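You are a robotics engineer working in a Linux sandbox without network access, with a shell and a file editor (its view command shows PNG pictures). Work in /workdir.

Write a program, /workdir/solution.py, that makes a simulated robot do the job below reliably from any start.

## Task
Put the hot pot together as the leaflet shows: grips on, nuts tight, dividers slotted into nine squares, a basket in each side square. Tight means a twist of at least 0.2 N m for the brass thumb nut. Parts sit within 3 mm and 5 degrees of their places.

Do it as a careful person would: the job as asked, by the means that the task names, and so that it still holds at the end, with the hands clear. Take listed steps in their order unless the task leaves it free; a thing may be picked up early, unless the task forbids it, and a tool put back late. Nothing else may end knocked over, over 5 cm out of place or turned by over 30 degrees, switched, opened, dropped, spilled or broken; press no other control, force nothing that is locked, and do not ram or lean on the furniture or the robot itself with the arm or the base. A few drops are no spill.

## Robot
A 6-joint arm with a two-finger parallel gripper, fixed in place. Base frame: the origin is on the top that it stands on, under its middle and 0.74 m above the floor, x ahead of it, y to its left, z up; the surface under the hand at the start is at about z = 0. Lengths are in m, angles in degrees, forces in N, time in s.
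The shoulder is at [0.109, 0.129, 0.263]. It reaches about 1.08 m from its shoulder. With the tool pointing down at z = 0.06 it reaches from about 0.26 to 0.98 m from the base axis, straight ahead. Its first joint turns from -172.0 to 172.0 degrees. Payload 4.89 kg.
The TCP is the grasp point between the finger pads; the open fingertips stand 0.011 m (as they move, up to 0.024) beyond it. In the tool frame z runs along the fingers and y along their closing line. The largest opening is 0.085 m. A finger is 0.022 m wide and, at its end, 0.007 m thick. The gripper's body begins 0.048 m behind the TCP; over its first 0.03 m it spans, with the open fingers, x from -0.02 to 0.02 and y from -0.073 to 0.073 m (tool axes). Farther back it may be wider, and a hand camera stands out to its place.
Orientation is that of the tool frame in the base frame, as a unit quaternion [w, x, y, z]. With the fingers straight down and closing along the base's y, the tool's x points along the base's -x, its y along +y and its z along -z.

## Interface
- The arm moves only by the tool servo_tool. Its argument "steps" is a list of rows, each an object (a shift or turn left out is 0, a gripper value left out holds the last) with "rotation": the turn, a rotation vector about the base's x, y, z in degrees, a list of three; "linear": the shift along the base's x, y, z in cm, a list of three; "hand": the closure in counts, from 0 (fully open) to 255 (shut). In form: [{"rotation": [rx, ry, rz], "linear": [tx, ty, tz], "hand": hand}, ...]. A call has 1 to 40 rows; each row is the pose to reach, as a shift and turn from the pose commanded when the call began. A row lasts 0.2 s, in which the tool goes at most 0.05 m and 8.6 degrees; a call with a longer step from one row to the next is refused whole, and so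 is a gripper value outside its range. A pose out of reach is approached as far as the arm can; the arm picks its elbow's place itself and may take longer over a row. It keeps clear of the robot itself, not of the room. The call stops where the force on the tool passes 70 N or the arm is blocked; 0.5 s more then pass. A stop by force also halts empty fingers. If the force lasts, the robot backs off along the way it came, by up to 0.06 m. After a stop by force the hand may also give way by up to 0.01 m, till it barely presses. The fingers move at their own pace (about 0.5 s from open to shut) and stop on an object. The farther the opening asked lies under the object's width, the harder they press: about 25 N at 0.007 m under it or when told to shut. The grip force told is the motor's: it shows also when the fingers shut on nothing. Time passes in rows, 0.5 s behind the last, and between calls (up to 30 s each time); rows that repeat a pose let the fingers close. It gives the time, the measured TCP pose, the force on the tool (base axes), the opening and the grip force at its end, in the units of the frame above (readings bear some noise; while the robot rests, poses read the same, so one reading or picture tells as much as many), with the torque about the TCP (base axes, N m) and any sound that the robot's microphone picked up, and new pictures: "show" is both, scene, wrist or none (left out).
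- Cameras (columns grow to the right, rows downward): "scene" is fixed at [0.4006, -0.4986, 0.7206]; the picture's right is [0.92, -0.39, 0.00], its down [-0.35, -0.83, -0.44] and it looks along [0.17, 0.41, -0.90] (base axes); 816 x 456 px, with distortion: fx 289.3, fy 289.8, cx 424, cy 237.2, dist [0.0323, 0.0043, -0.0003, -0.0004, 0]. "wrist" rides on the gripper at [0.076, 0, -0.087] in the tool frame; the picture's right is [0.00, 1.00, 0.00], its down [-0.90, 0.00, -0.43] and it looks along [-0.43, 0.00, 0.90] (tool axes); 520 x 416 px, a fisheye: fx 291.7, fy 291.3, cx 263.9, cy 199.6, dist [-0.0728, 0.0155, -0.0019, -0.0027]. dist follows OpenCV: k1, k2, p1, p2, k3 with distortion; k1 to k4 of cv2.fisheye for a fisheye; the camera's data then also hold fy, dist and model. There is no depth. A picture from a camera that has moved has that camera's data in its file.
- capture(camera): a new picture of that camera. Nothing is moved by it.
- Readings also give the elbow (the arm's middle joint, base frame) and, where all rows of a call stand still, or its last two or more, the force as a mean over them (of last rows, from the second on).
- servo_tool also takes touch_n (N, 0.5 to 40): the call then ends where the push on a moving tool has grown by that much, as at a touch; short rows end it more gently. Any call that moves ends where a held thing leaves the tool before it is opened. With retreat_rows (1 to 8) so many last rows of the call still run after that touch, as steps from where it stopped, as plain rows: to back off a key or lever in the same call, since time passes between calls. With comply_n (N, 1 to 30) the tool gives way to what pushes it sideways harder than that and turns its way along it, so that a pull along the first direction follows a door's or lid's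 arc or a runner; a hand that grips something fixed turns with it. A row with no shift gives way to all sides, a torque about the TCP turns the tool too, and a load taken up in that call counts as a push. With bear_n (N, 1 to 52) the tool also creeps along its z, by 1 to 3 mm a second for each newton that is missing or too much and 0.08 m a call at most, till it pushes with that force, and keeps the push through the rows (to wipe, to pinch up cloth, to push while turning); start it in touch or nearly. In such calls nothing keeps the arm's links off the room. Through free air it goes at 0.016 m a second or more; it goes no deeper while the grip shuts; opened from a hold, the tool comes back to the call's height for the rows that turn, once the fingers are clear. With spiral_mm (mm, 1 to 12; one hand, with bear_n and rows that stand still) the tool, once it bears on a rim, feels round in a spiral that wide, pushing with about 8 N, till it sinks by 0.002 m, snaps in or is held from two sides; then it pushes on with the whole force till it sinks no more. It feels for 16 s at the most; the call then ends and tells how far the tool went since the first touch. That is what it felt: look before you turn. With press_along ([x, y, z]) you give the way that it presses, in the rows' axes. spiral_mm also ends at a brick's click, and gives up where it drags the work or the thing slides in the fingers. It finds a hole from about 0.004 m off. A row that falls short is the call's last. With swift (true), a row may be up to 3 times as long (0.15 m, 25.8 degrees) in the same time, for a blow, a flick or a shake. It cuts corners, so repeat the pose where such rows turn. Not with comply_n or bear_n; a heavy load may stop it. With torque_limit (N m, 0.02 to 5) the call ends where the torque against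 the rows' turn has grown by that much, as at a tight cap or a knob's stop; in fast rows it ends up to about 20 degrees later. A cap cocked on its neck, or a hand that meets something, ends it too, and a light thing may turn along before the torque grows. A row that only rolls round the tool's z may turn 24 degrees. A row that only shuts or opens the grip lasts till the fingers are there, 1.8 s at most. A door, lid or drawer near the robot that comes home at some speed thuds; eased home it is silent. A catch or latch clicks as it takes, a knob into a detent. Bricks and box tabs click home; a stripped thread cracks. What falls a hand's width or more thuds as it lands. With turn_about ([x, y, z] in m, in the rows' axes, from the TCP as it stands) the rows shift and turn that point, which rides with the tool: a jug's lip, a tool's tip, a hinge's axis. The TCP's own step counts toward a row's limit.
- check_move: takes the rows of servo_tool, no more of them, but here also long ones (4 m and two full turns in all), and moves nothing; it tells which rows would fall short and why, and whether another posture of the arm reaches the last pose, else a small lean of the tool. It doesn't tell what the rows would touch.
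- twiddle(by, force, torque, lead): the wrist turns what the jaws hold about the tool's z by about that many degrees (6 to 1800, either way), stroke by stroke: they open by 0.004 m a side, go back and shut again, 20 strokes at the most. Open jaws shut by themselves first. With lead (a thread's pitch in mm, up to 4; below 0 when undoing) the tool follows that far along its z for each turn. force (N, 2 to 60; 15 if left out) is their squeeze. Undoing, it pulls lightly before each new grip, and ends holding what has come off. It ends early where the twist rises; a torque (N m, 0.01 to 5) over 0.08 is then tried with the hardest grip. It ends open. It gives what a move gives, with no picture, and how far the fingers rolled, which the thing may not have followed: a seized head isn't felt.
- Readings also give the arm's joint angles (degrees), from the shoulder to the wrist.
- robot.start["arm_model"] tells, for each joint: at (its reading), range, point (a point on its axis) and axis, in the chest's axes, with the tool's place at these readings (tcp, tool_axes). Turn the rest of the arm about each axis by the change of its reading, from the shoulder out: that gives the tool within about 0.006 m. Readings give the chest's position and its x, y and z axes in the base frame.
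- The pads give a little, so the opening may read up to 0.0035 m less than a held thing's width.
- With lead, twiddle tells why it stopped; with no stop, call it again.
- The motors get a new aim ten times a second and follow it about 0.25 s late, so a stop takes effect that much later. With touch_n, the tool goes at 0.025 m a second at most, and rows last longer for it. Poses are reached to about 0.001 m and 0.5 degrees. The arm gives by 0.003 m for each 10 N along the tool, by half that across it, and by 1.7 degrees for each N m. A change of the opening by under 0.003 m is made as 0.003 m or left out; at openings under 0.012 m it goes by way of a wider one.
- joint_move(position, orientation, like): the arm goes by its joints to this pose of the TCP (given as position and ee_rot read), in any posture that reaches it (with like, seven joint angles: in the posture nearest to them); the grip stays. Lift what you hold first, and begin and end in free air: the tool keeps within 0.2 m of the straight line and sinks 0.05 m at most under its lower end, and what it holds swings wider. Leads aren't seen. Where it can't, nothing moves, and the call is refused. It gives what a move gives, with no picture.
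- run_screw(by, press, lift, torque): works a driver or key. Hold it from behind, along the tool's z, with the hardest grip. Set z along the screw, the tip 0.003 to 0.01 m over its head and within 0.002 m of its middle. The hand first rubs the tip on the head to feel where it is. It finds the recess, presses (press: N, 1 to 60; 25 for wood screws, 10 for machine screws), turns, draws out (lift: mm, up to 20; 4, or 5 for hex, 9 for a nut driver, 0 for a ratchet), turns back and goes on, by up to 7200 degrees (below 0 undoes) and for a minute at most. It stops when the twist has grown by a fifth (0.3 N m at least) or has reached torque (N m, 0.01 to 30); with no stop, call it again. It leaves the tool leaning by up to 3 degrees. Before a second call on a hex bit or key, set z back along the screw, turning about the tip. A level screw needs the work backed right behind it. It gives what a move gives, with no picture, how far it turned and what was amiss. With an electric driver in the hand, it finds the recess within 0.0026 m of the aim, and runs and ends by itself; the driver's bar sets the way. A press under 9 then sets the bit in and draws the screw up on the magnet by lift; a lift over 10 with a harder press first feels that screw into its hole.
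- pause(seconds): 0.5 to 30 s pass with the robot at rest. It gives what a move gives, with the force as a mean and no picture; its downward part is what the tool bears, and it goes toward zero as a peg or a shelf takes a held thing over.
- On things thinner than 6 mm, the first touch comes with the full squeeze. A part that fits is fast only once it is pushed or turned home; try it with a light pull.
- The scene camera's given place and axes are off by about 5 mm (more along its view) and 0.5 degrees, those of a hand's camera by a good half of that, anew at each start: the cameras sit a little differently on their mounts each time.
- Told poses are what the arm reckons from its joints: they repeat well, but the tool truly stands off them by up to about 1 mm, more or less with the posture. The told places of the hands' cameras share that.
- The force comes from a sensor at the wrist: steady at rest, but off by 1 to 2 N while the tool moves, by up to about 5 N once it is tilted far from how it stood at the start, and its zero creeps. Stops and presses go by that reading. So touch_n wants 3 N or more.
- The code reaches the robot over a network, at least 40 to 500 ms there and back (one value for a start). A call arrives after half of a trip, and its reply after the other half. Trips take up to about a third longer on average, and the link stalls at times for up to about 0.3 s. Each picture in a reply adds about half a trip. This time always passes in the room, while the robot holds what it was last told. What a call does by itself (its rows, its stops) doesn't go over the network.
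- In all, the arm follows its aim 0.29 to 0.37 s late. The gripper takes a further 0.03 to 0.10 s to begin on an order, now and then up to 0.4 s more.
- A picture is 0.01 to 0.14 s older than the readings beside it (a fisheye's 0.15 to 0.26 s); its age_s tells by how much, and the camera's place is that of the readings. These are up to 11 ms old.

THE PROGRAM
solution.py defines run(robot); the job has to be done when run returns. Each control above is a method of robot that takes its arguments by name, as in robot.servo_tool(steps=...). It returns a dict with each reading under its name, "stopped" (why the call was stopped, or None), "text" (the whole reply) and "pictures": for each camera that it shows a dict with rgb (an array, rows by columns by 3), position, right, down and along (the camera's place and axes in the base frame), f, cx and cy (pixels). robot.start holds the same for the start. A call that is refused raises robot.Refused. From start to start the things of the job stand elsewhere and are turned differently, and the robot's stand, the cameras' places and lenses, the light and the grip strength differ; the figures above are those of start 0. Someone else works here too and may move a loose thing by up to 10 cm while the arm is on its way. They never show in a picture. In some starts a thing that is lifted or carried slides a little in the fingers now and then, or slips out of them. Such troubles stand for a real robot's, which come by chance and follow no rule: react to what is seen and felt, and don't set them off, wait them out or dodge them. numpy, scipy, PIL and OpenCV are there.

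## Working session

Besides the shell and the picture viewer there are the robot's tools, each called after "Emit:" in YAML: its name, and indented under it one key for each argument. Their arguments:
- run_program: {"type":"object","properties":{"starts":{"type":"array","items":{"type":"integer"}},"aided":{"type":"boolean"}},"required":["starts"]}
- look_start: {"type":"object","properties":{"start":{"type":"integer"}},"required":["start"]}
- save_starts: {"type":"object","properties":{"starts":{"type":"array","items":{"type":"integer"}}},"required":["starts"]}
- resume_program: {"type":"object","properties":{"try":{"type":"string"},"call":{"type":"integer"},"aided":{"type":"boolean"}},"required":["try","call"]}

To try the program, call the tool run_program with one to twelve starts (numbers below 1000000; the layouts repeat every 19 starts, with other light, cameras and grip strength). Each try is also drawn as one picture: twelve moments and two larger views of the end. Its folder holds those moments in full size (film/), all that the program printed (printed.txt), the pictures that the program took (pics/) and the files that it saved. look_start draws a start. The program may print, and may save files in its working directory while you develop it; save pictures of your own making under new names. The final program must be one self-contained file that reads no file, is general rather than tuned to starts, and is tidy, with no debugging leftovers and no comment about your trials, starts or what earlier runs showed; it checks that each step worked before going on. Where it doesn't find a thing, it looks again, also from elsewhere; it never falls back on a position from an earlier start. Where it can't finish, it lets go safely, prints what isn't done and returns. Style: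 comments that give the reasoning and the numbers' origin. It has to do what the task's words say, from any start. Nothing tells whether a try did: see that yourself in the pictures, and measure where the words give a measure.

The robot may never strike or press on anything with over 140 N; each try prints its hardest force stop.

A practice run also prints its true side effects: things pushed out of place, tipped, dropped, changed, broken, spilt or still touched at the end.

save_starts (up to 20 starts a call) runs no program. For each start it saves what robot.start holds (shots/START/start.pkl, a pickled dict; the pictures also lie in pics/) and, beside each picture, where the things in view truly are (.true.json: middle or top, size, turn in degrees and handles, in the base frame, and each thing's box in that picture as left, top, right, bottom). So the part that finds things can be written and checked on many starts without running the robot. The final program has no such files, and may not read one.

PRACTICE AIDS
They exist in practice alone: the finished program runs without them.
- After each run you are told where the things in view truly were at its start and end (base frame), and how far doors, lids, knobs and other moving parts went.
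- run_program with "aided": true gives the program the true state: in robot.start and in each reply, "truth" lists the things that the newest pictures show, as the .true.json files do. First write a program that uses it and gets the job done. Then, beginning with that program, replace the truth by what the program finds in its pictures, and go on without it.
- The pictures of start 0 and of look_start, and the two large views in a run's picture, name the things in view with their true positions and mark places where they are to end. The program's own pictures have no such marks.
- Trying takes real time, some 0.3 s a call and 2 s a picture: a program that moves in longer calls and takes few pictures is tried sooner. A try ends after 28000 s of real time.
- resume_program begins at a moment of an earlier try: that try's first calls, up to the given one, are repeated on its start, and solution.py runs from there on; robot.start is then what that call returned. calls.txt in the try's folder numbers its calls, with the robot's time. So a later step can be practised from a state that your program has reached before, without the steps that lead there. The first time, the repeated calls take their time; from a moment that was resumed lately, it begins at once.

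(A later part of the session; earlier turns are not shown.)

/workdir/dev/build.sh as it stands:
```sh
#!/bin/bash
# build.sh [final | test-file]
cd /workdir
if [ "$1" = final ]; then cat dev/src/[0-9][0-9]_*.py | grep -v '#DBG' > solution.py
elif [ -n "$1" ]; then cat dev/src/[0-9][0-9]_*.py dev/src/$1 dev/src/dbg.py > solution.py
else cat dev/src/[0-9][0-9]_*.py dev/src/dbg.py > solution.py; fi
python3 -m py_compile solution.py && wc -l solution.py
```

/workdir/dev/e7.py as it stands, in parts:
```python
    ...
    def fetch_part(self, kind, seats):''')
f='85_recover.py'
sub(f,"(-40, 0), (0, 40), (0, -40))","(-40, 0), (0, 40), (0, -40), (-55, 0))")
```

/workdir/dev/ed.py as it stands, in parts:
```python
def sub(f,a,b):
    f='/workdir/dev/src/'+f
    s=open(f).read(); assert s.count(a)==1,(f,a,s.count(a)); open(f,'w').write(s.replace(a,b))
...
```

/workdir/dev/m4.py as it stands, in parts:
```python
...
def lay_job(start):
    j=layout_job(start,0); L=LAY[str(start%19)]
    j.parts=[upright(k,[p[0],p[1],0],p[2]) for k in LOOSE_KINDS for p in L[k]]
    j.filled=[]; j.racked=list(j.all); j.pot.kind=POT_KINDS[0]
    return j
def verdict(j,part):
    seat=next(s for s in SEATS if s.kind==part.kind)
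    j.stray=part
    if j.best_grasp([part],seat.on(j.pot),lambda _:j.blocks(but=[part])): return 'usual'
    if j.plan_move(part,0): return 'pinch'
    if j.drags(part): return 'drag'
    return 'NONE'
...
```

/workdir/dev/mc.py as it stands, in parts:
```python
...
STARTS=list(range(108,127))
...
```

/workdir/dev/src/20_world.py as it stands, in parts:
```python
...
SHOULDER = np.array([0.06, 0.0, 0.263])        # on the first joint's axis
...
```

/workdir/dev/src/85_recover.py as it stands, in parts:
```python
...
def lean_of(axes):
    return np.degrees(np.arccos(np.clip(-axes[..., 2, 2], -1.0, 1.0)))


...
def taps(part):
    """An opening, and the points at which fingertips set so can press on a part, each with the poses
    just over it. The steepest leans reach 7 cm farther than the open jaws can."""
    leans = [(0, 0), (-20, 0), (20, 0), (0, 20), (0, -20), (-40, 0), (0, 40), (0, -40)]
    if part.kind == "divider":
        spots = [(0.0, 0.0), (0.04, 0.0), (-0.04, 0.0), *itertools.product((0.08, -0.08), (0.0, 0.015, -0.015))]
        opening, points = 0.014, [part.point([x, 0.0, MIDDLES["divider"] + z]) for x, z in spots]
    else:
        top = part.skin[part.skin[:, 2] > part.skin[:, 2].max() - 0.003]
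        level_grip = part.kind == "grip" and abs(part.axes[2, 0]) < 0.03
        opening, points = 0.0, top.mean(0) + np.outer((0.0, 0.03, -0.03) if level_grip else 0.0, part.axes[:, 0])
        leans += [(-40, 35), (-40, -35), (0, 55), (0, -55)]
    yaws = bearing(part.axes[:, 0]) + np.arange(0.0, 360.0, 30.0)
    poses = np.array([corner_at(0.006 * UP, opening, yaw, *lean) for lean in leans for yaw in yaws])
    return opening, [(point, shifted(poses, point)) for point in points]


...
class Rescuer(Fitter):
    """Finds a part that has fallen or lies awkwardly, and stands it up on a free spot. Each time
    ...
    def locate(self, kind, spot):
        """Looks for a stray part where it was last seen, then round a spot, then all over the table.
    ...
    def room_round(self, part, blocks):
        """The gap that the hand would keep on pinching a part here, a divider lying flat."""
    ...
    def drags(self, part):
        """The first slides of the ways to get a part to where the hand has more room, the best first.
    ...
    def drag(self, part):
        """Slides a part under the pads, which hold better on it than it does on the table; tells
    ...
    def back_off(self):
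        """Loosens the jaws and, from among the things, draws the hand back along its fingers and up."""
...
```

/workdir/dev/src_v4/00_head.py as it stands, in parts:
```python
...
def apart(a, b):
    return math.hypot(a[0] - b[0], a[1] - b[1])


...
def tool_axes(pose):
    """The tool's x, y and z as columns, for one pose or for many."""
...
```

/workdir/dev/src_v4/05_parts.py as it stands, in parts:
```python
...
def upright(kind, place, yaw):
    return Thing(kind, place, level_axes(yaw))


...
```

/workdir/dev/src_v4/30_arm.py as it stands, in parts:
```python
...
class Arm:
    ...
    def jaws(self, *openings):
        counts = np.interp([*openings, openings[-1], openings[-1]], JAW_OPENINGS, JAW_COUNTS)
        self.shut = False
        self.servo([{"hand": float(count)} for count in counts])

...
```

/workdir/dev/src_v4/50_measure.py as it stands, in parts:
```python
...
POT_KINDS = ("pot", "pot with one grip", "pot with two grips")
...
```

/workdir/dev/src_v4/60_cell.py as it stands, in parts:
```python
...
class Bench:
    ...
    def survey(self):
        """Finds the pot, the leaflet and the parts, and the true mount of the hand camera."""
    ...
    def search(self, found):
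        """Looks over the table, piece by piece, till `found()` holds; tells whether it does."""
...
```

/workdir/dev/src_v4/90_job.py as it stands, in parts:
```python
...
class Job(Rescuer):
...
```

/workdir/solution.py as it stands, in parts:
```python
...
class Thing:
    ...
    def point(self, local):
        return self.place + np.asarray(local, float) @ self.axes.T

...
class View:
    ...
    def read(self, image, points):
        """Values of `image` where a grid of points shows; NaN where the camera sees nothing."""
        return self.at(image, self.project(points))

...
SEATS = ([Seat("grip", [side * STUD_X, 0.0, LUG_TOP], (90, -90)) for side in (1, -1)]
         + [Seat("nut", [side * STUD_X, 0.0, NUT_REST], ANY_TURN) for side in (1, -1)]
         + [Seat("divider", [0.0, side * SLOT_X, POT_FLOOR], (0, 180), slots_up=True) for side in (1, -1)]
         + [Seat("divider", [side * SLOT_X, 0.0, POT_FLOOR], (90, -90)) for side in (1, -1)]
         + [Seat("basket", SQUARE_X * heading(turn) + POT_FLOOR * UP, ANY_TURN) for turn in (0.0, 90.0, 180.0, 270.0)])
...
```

View /workdir/runs/076_start131/film.png

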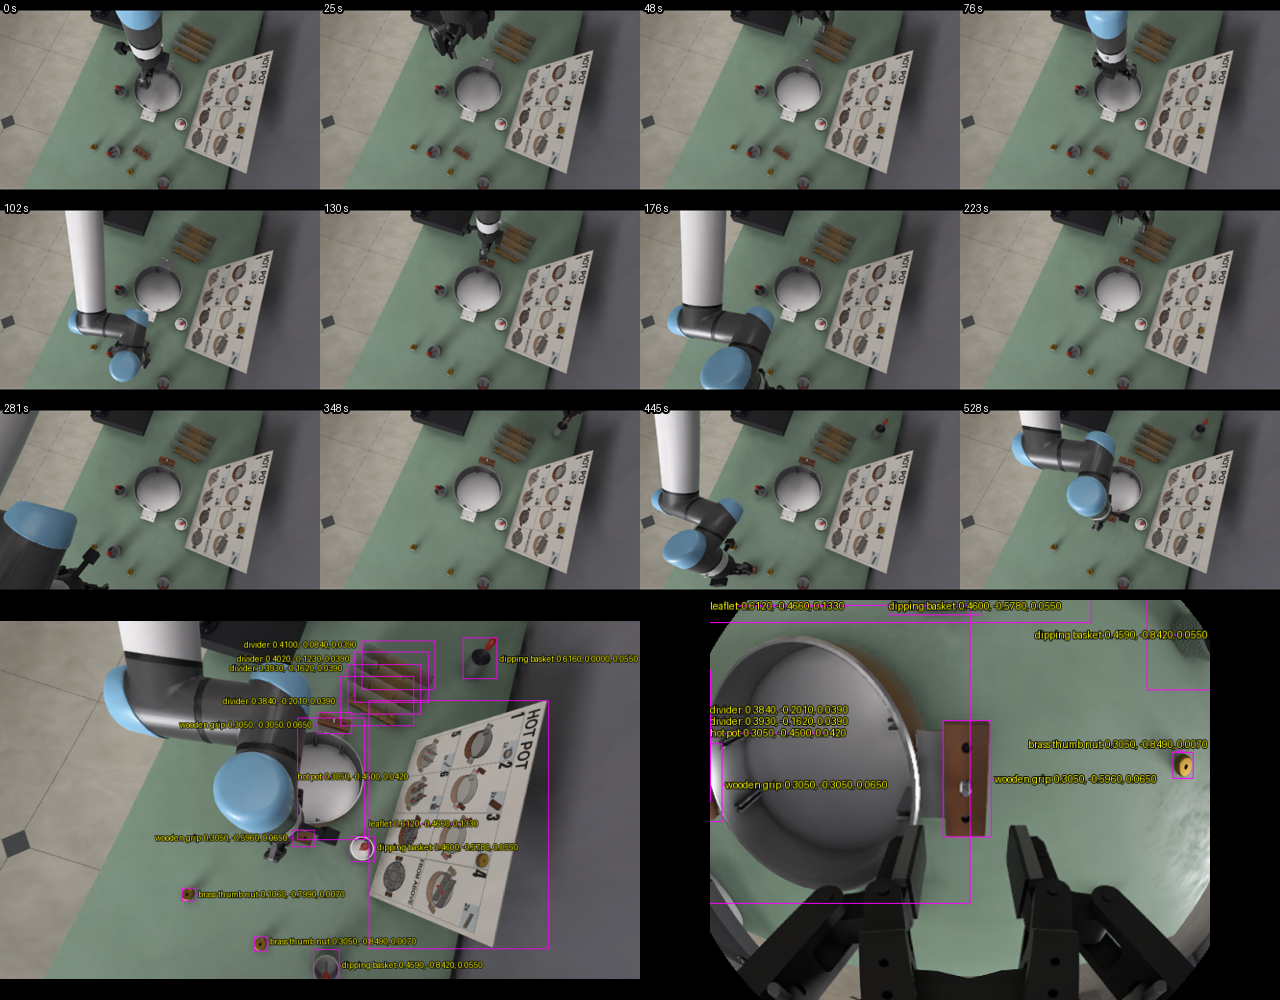

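```bash
cd /workdir/dev; cat > src/t16.py <<'E'

def run(robot):
    global taps
    j = Job(robot); j.survey()
    plain = taps
    def steep(part):
        opening, spots = plain(part)
        return opening, [(p, poses[lean_of(tool_axes(poses)) > 45]) for p, poses in spots]
    taps = steep
    for kind in ('nut', 'grip', 'basket'):
        part = max([p for p in j.parts if p.kind == kind], key=lambda p: apart(p.place, SHOULDER))
        j.parts.remove(part); j.stray = part
        r0 = apart(part.place, SHOULDER)
        j.room_round = lambda p, blocks, r0=r0: Rescuer.room_round(j, p, blocks) if apart(p.middle, SHOULDER) < r0 - 0.1 else -1.0
        try:
            j.arm.jaws(0.085); j.locate(kind, part.place); part = j.stray
            D = j.drags(part)
            if not D: print(kind, 'no drag', round(r0, 3)); j.parts.append(part); j.stray = None; continue
            j.drag(part); want = j.stray
            j.arm.jaws(0.085); j.locate(kind, want.middle)
            print(kind, 'r %.3f' % r0, 'lean', D[0].poses[0][4:], 'len', len(D[0].poses), 'off mm', ((j.stray.middle - want.middle) * 1e3).round(0), 'tilt %.0f' % j.stray.tilt)
            j.parts.append(upright(kind, j.stray.middle * [1, 1, 0], j.stray.yaw)); j.stray = None
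        except Trouble as t: print(kind, 'trouble', t); j.back_off(); j.stray = None
E
./build.sh t16.py
```

```text
2852 solution.py
```

Emit:
run_program:
  starts: [6,9,18,2]

```text
start 6: the program ran to its end; ended at 264 s after 100 calls; force stops 0; side effects: none; picture: runs/077_start6/film.png
truly, at the start (base frame, m): hot pot middle [0.318, -0.536, 0.042], turned -78.0 degrees; divider middle [0.298, -0.181, 0.039], turned 19.0 degrees; divider middle [0.311, -0.218, 0.039], turned 19.0 degrees; divider middle [0.325, -0.256, 0.039], turned 19.0 degrees; divider middle [0.338, -0.294, 0.039], turned 19.0 degrees; dipping basket middle [0.09, -0.549, 0.055], turned -34.0 degrees; dipping basket middle [0.328, -0.817, 0.055], turned -67.0 degrees; dipping basket middle [0.28, -0.935, 0.055], turned -144.0 degrees; dipping basket middle [0.4, -0.945, 0.055], turned 0.0 degrees; wooden grip middle [0.105, -0.729, 0.007], turned 89.0 degrees; wooden grip middle [0.474, -0.826, 0.007], turned 64.0 degrees; brass thumb nut middle [0.206, -0.965, 0.007], turned -5.0 degrees; brass thumb nut middle [0.036, -0.797, 0.007], turned 76.0 degrees
truly, at the end (base frame, m): hot pot middle [0.318, -0.536, 0.042], turned -78.0 degrees; divider middle [0.298, -0.181, 0.039], turned 19.0 degrees; divider middle [0.311, -0.218, 0.039], turned 19.0 degrees; divider middle [0.325, -0.256, 0.039], turned 19.0 degrees; divider middle [0.338, -0.294, 0.039], turned 19.0 degrees; dipping basket middle [0.328, -0.817, 0.055], turned -67.0 degrees; dipping basket middle [0.28, -0.935, 0.055], turned -144.0 degrees; dipping basket middle [0.396, -0.858, 0.027], turned 2.0 degrees; wooden grip middle [0.105, -0.729, 0.007], turned 89.0 degrees; wooden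 grip middle [0.474, -0.826, 0.007], turned 64.0 degrees; brass thumb nut middle [0.232, -0.841, 0.007], turned -5.0 degrees; brass thumb nut middle [0.036, -0.797, 0.007], turned 76.0 degrees; leaflet middle [0.593, -0.556, 0.133], turned -94.0 degrees
nut r 0.977 lean [-40. -35.] len 13 off mm [-6.  8.  0.] tilt 2
grip no drag 0.924
basket r 1.005 lean [-40.  35.] len 19 off mm [ -5. -54. -67.] tilt 89

start 9: the program ran to its end; ended at 309 s after 105 calls; force stops 0; side effects: none; picture: runs/077_start9/film.png
truly, at the start (base frame, m): hot pot middle [0.532, -0.15, 0.042], turned -40.0 degrees; divider middle [0.316, 0.155, 0.039], turned 43.0 degrees; divider middle [0.344, 0.126, 0.039], turned 43.0 degrees; divider middle [0.371, 0.097, 0.039], turned 43.0 degrees; divider middle [0.399, 0.068, 0.039], turned 43.0 degrees; dipping basket middle [0.74, -0.397, 0.055], turned -170.0 degrees; dipping basket middle [0.671, -0.476, 0.055], turned -138.0 degrees; dipping basket middle [0.974, -0.349, 0.055], turned 170.0 degrees; dipping basket middle [0.816, -0.457, 0.055], turned 142.0 degrees; wooden grip middle [0.408, -0.305, 0.007], turned -92.0 degrees; wooden grip middle [0.651, -0.333, 0.007], turned 131.0 degrees; brass thumb nut middle [0.752, -0.231, 0.007], turned 129.0 degrees; brass thumb nut middle [0.938, -0.476, 0.007], turned -110.0 degrees
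truly, at the end (base frame, m): hot pot middle [0.532, -0.15, 0.042], turned -40.0 degrees; divider middle [0.316, 0.155, 0.039], turned 43.0 degrees; divider middle [0.344, 0.126, 0.039], turned 43.0 degrees; divider middle [0.371, 0.097, 0.039], turned 43.0 degrees; divider middle [0.399, 0.068, 0.039], turned 43.0 degrees; dipping basket middle [0.74, -0.397, 0.055], turned -170.0 degrees; dipping basket middle [0.671, -0.476, 0.055], turned -138.0 degrees; dipping basket middle [0.897, -0.319, 0.027], turned -116.0 degrees; dipping basket middle [0.816, -0.457, 0.055], turned 142.0 degrees; wooden grip middle [0.408, -0.305, 0.007], turned -92.0 degrees; wooden grip middle [0.519, -0.332, 0.007], turned 135.0 degrees; brass thumb nut middle [0.752, -0.231, 0.007], turned 129.0 degrees; brass thumb nut middle [0.938, -0.476, 0.007], turned -110.0 degrees; leaflet middle [0.744, 0.002, 0.133], turned -46.0 degrees
nut no drag 0.998
grip r 0.679 lean [-40.  35.] len 14 off mm [-2. -7.  0.] tilt 0
basket r 0.980 lean [-40.  35.] len 11 off mm [-26.  -4. -66.] tilt 90

start 18: the program ran to its end; ended at 312 s after 117 calls; force stops 0; side effects: none; picture: runs/077_start18/film.png
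truly, at the start (base frame, m): 
truly, at the end (base frame, m): 
nut r 0.978 lean [-40. -35.] len 20 off mm [-8.  6.  0.] tilt 2
grip r 0.958 lean [-40. -35.] len 13 off mm [-3.  8.  0.] tilt 0
basket r 0.851 lean [-40.  35.] len 11 off mm [  3.   0. -67.] tilt 90

start 2: the program ran to its end; ended at 303 s after 116 calls; force stops 0; side effects: none; picture: runs/077_start2/film.png
truly, at the start (base frame, m): hot pot middle [0.506, -0.242, 0.042], turned 139.0 degrees; divider middle [0.414, 0.172, 0.039], turned 9.0 degrees; divider middle [0.42, 0.133, 0.039], turned 9.0 degrees; divider middle [0.426, 0.093, 0.039], turned 9.0 degrees; divider middle [0.433, 0.054, 0.039], turned 9.0 degrees; dipping basket middle [0.929, -0.562, 0.055], turned 63.0 degrees; dipping basket middle [0.742, -0.217, 0.055], turned 68.0 degrees; dipping basket middle [1.034, -0.293, 0.055], turned 139.0 degrees; dipping basket middle [0.709, -0.469, 0.055], turned -64.0 degrees; wooden grip middle [0.924, -0.305, 0.007], turned -98.0 degrees; wooden grip middle [0.71, -0.337, 0.007], turned 121.0 degrees; brass thumb nut middle [0.799, -0.408, 0.007], turned -180.0 degrees; brass thumb nut middle [0.819, -0.478, 0.007], turned 134.0 degrees; divider rack middle [0.423, 0.113, 0.014], turned -81.0 degrees
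truly, at the end (base frame, m): hot pot middle [0.506, -0.242, 0.042], turned 139.0 degrees; divider middle [0.414, 0.172, 0.039], turned 9.0 degrees; divider middle [0.42, 0.133, 0.039], turned 9.0 degrees; divider middle [0.426, 0.093, 0.039], turned 9.0 degrees; divider middle [0.433, 0.054, 0.039], turned 9.0 degrees; dipping basket middle [0.929, -0.562, 0.055], turned 63.0 degrees; dipping basket middle [0.742, -0.217, 0.055], turned 68.0 degrees; dipping basket middle [1.034, -0.293, 0.055], turned 139.0 degrees; dipping basket middle [0.709, -0.469, 0.055], turned -64.0 degrees; wooden grip middle [0.82, -0.272, 0.007], turned -97.0 degrees; wooden grip middle [0.71, -0.337, 0.007], turned 121.0 degrees; brass thumb nut middle [0.799, -0.408, 0.007], turned -180.0 degrees; brass thumb nut middle [0.819, -0.476, 0.007], turned 136.0 degrees
nut r 0.898 lean [ 0. 55.] len 21 off mm [174. 102.  -0.] tilt 0
grip r 0.914 lean [-40.  35.] len 12 off mm [-3. -9.  0.] tilt 0
basket no drag 1.043
```

```bash
cd /workdir/dev; cp final_v4.py ../solution.py; python3 - <<'E'
exec(open('ed.py').read())
sub('85_recover.py','leans += [(-40, 35), (-40, -35), (0, 55), (0, -55)]','leans += [(-40, 35), (-40, -35)]')
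sub('85_recover.py','just over it. The steepest leans reach 7 cm farther than the open jaws can."""','just over it. Leaning both ways at once, shut fingers reach to 1.06 m from the first joint."""')
E
cat > m7.py <<'E'
# nuts and grips that lie close to the pot's wall, under or beside a lug
exec(open('/workdir/dev/m4.py').read().split("if __name__")[0])
half=int(sys.argv[1]); tot=collections.Counter()
for start in STARTS[half::2][:int(sys.argv[2])]:
    j=lay_job(start); rng=np.random.default_rng(start); allparts=list(j.parts)
    j.filled=list(SEATS[:2]); j.pot.kind=POT_KINDS[2]; j.parts=[p for p in allparts if p.kind=='basket']
    row=[]
    for side in (1,-1):
        for x,y in ((0.125,0),(0.125,0.02),(0.135,0),(0.145,0),(0.14,0.025),(0.155,0.0),(0.118,0.04),(0.112,0.055)):
            q=upright('nut',j.pot.point([side*x,y*rng.choice([1,-1]),0]),0.0)
            v=verdict(j,q); row.append(v[:4]); tot[(x,y,v)]+=1
    print(start%19,' '.join(row),flush=True)
print(sorted(tot.items()))
E
(timeout 500 python3 m7.py 0 5 > /tmp/m4_0.txt 2>&1 &) ; timeout 500 python3 m7.py 1 5 > /tmp/m4_1.txt 2>&1; sleep 20; cat /tmp/m4_0.txt /tmp/m4_1.txt; grep -n "pot" src/50_measure.py | head -20
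```

```text
13 NONE NONE NONE NONE NONE NONE NONE NONE NONE NONE NONE NONE NONE NONE NONE NONE
15 NONE NONE NONE NONE NONE NONE NONE NONE NONE NONE NONE NONE pinc pinc NONE NONE
17 NONE NONE NONE NONE NONE NONE NONE NONE NONE NONE NONE NONE pinc pinc NONE NONE
0 NONE NONE NONE NONE NONE NONE NONE NONE NONE NONE NONE NONE pinc NONE NONE NONE
2 NONE NONE NONE NONE NONE NONE NONE NONE NONE NONE NONE NONE pinc pinc NONE NONE
[((0.112, 0.055, 'NONE'), 10), ((0.118, 0.04, 'NONE'), 10), ((0.125, 0, 'NONE'), 10), ((0.125, 0.02, 'NONE'), 10), ((0.135, 0, 'NONE'), 10), ((0.14, 0.025, 'NONE'), 6), ((0.14, 0.025, 'pinch'), 4), ((0.145, 0, 'NONE'), 10), ((0.155, 0.0, 'NONE'), 7), ((0.155, 0.0, 'pinch'), 3)]
14 NONE NONE NONE NONE NONE NONE NONE NONE NONE NONE NONE NONE pinc pinc NONE NONE
16 NONE NONE NONE NONE pinc pinc NONE NONE NONE NONE NONE NONE pinc pinc NONE NONE
18 NONE NONE NONE NONE NONE NONE NONE NONE NONE NONE NONE NONE NONE NONE NONE NONE
1 NONE NONE NONE NONE NONE pinc NONE NONE NONE NONE NONE NONE NONE NONE NONE NONE
3 NONE NONE NONE NONE NONE NONE NONE NONE NONE NONE NONE NONE NONE pinc NONE NONE
[((0.112, 0.055, 'NONE'), 10), ((0.118, 0.04, 'NONE'), 10), ((0.125, 0, 'NONE'), 10), ((0.125, 0.02, 'NONE'), 10), ((0.135, 0, 'NONE'), 10), ((0.14, 0.025, 'NONE'), 7), ((0.14, 0.025, 'pinch'), 3), ((0.145, 0, 'NONE'), 10), ((0.155, 0.0, 'NONE'), 5), ((0.155, 0.0, 'pinch'), 5)]
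32:def pot_outline(eye, grips):
76:POT_KINDS = ("pot", "pot with one grip", "pot with two grips")
77:OUTLINES = {**{kind: (functools.partial(pot_outline, grips=grips), NOT_GREEN, 9.0)
113:    # Glare on the pot's steel may spread past its edge or drown it, so there an edge counts only half.
```

```bash
cd /workdir/dev; cat > /tmp/a.py <<'E'
import glob,re,numpy as np,os
rows=[];runs=0;whole=0
for d in sorted(glob.glob('/workdir/runs/*')):
    f=d+'/log.txt'
    if not os.path.exists(f): continue
    L=open(f).read().split('\n')
    if any('INJECTED' in l for l in L): continue
    if any('== basket' in l for l in L): whole+=1
    pot=None; armed=False
    for l in L:
        m=re.search(r'(?:calib|pot) pot[a-z ]*\[([-\d.]+),([-\d.]+),[-\d.]+ yaw ([-\d.]+)',l)
        if m: pot=np.array(m.groups(),float)
        if 'TROUBLE' in l and ('slipped' in l or 'does not sit' in l): armed=l.split('TROUBLE')[1][:30]
        m=re.search(r'located (nut|grip|basket)\[([-\d.]+),([-\d.]+),([-\d.]+)',l)
        if m and armed and pot is not None:
            p=np.array(m.groups()[1:],float); a=np.radians(pot[2]); v=p[:2]-pot[:2]
            rows.append((os.path.basename(d),m.group(1),abs(v@[np.cos(a),np.sin(a)]),abs(v@[-np.sin(a),np.cos(a)]),p[2],armed)); armed=False
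print(whole,len(rows))
for k in ('nut','grip','basket'):
    R=sorted([r for r in rows if r[1]==k],key=lambda r:np.hypot(r[2],r[3]))
    print(k,len(R),' '.join('(%d,%d,z%d)'%r[2:5] for r in R))
E
python3 /tmp/a.py; sed -n 28,75p src/50_measure.py
```

```text
77 51
nut 26 (22,31,z3) (23,78,z3) (126,9,z73) (146,82,z13) (11,176,z14) (108,143,z15) (185,74,z14) (82,203,z0) (151,161,z14) (189,142,z14) (195,143,z0) (140,213,z0) (224,124,z13) (249,58,z0) (178,227,z7) (287,32,z0) (211,227,z14) (209,266,z0) (214,269,z0) (321,154,z14) (191,331,z0) (300,259,z0) (74,393,z0) (296,287,z14) (421,109,z15) (535,81,z13)
grip 15 (36,8,z4) (43,10,z4) (44,11,z4) (34,35,z4) (36,47,z4) (69,4,z4) (11,193,z0) (143,134,z0) (197,76,z0) (112,204,z0) (167,181,z0) (151,198,z0) (153,208,z0) (35,380,z0) (63,462,z1)
basket 10 (69,1,z4) (1,74,z4) (1,74,z4) (74,0,z4) (1,79,z4) (40,243,z31) (334,4,z27) (394,6,z27) (458,140,z-1) (570,3,z27)
    points, out = circle(radius, 16, middle_x)
    return silhouette(eye, (points, -out), top, top)


def pot_outline(eye, grips):
    """The rim where the table shows behind it, what is bare of the lugs, and the ends of the grips
    on them. The first grip goes on the lug at +x."""
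    def covered(rows):
        x = rows[:, 0, 0]
        return (np.abs(x) > STUD_X - GRIP_HALF[1] - 0.002) & np.where(x > 0, grips > 0, grips > 1)

    def flanks(start, end, half_width, count):
        return [sides((start, y), (end, y), (0, np.sign(y)), count) for y in (half_width, -half_width)]

    points, out = circle(RIM_RADIUS, 180)
    clear = (out @ eye < RIM_RADIUS - 0.016) & (np.abs(points[:, 1]) > LUG_HALF_WIDTH)
    rim = silhouette(eye, (points[clear], out[clear]), 0.0, RIM_TOP, 0.0064)
    curves = [*flanks(0.121, 0.157, LUG_HALF_WIDTH, 28), sides((LUG_END, -0.029), (LUG_END, 0.029), (1, 0), 24)]
    lugs = np.vstack([silhouette(eye, curve, LUG_TOP - 0.003, LUG_TOP) for curve in curves])
    ends = np.vstack([silhouette(eye, curve, LUG_TOP, LUG_TOP + GRIP_HEIGHT)
                      for curve in flanks(STUD_X - 0.01, STUD_X + 0.01, GRIP_HALF[0], 6)])
    return np.vstack([rim, lugs[~covered(lugs)], ends[covered(ends)]])


def grip_outline(eye):
    x, y = GRIP_HALF
    curves = [sides((0.004 - x, y), (x - 0.004, y), (0, 1), 24), sides((x, 0.003 - y), (x, y - 0.003), (1, 0), 16)]
    return np.vstack([silhouette(eye, curve, 0.0, GRIP_HEIGHT) for curve in curves]
                     + [hole(eye, 0.0032 if k else 0.0036, k * HOLE_PITCH, GRIP_HEIGHT) for k in (-1, 0, 1)])


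def nut_outline(eye):
    return np.vstack([silhouette(eye, circle(NUT_RADIUS, 64), NUT_COLLAR, NUT_HEIGHT, 0.001),
                      hole(eye, 0.003, 0.0, NUT_HEIGHT)])


def knob_outline(eye):
    return silhouette(eye, circle(KNOB_RADIUS, 36), KNOB_FOOT, KNOB_TOP, 0.006)


def basket_outline(eye):
    rim = silhouette(eye, circle(BASKET_RADIUS, 96), BASKET_RIM - 0.0024, BASKET_RIM, 0.0012)
    return np.vstack([knob_outline(eye), rim])


# For each kind: its outline, a mix of red, green and blue that is higher on it than beside it,
# and the least step in that mix that counts as its edge (about a third of the step in good light).
NOT_GREEN = (0.5, -1.0, 0.5)
```

```bash
cd /workdir; dev/build.sh final; cp solution.py dev/final_v5.py; rm -rf dev/src_v5; cp -r dev/src dev/src_v5; awk 'length>120' solution.py | wc -l; grep -n -i "note(\|debug\|DBG\|open(\|pickle\|truth" solution.py | head; python3 -m pyflakes solution.py 2>/dev/null | head; diff dev/final_v4.py solution.py; md5sum solution.py
```

```text
2721 solution.py
0
304a305
> RESERVE = 0.009                                # more, for a hand that leans by over 42 degrees to gain reach
340,341c341,342
<     spare = np.min([stretch - STRETCH[0], STRETCH[1] - stretch, u - 0.03,
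<                     (WRIST_TURN - np.abs(roll)) * 0.002], axis=0)
---
>     longest = STRETCH[1] + RESERVE * (hand[:, 2] > -0.74)
>     spare = np.min([stretch - STRETCH[0], longest - stretch, u - 0.03, (WRIST_TURN - np.abs(roll)) * 0.002], axis=0)
1579,1581c1580,1582
<     def fetch_part(self, kind, seats):
<         """Picks up a grip, a nut or a basket. Since things may be moved at any time, it is looked
<         at from above with its neighbours, and once more between the open jaws."""
---
>     def fetch_part(self, kind, seats, at=None):
>         """Picks up a grip, a nut or a basket: any, or the one `at` a place. Since things may be moved at
>         any time, it is looked at from above with its neighbours, and once more between the open jaws."""
1583c1584
<             return [part for part in self.parts if part.kind == kind]
---
>             return [part for part in self.parts if part.kind == kind and (at is None or apart(part.place, at) < 0.02)]
2082c2083,2084
<     just over it."""
---
>     just over it. Leaning both ways at once, shut fingers reach to 1.06 m from the first joint."""
>     leans = [(0, 0), (-20, 0), (20, 0), (0, 20), (0, -20), (-40, 0), (0, 40), (0, -40)]
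2087,2088c2089,2092
<         opening, points = 0.0, [part.skin[part.skin[:, 2] > part.skin[:, 2].max() - 0.003].mean(0)]
<     leans = ((0, 0), (-20, 0), (20, 0), (0, 20), (0, -20), (-40, 0), (0, 40), (0, -40))
---
>         top = part.skin[part.skin[:, 2] > part.skin[:, 2].max() - 0.003]
>         level_grip = part.kind == "grip" and abs(part.axes[2, 0]) < 0.03
>         opening, points = 0.0, top.mean(0) + np.outer((0.0, 0.03, -0.03) if level_grip else 0.0, part.axes[:, 0])
>         leans += [(-40, 35), (-40, -35)]
2175c2179
<         if self.stray and self.measure_stray():
---
>         if self.stray and self.stray.kind == kind and self.measure_stray():
2176a2181
>         self.stray = None
2197c2202
<     def free_spots(self, room):
---
>     def free_spots(self, room, shunned=()):
2201c2206
<         gaps, out = distance(plan.points, self.blocks(but=[self.stray]) + STAND), plan.points - SHOULDER
---
>         gaps, out = distance(plan.points, [*self.blocks(but=[self.stray]), *STAND, *shunned]), plan.points - SHOULDER
2491c2496
<     def put_aside(self):
---
>     def put_aside(self, shunned=()):
2495c2500
<                                self.free_spots(0.12 if kind == "divider" else 0.06))
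---
>                                self.free_spots(0.12 if kind == "divider" else 0.06, shunned))
2516a2522,2549
>     def in_the_way(self, part):
>         """The loose part, if any, that has to go before the hand can get at this one. At the end of
>         its reach the arm lies low, so that may be one under the wrist, 0.3 m or so from the fingers."""
>         standing = self.parts
>         near = sorted(standing, key=lambda other: apart(other.place, part.middle))
>         try:
>             for count, other in enumerate(near, 1):
>                 self.parts = near[count:]
>                 if apart(other.place, part.middle) < 0.45 and (self.plan_move(part, 0) or self.drags(part)):
>                     return other
>             return None
>         finally:
>             self.parts = standing
> 
>     def clear_way(self, part):
>         """Stands a part that is in the way somewhere else, off the arm's line; tells whether it did."""
>         other, stray = self.in_the_way(part), self.stray
>         seats = other and next(seat for seat in SEATS if seat.kind == other.kind).on(self.pot)
>         if not (other and self.best_grasp([other], seats, lambda _: self.blocks(but=[other]))):
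>             return False
>         self.fetch_part(other.kind, seats, other.place)
>         inward = bearing(SHOULDER - part.middle)
>         self.put_aside([block(part.middle + 0.2 * heading(inward), inward, 0.25, 0.2, KNOB_TOP)])
>         self.parts.append(upright(other.kind, self.stray.place * [1, 1, 0], self.stray.yaw))
>         self.stray, self.lost = stray, stray.middle
>         self.back_off()
>         return True
> 
2571c2604
<             if self.drag(part) or self.make_room():
---
>             if self.drag(part) or self.make_room() or self.clear_way(part):
0d862e97d4c3c8f203d2ee5d3d2ce66f  solution.py
```

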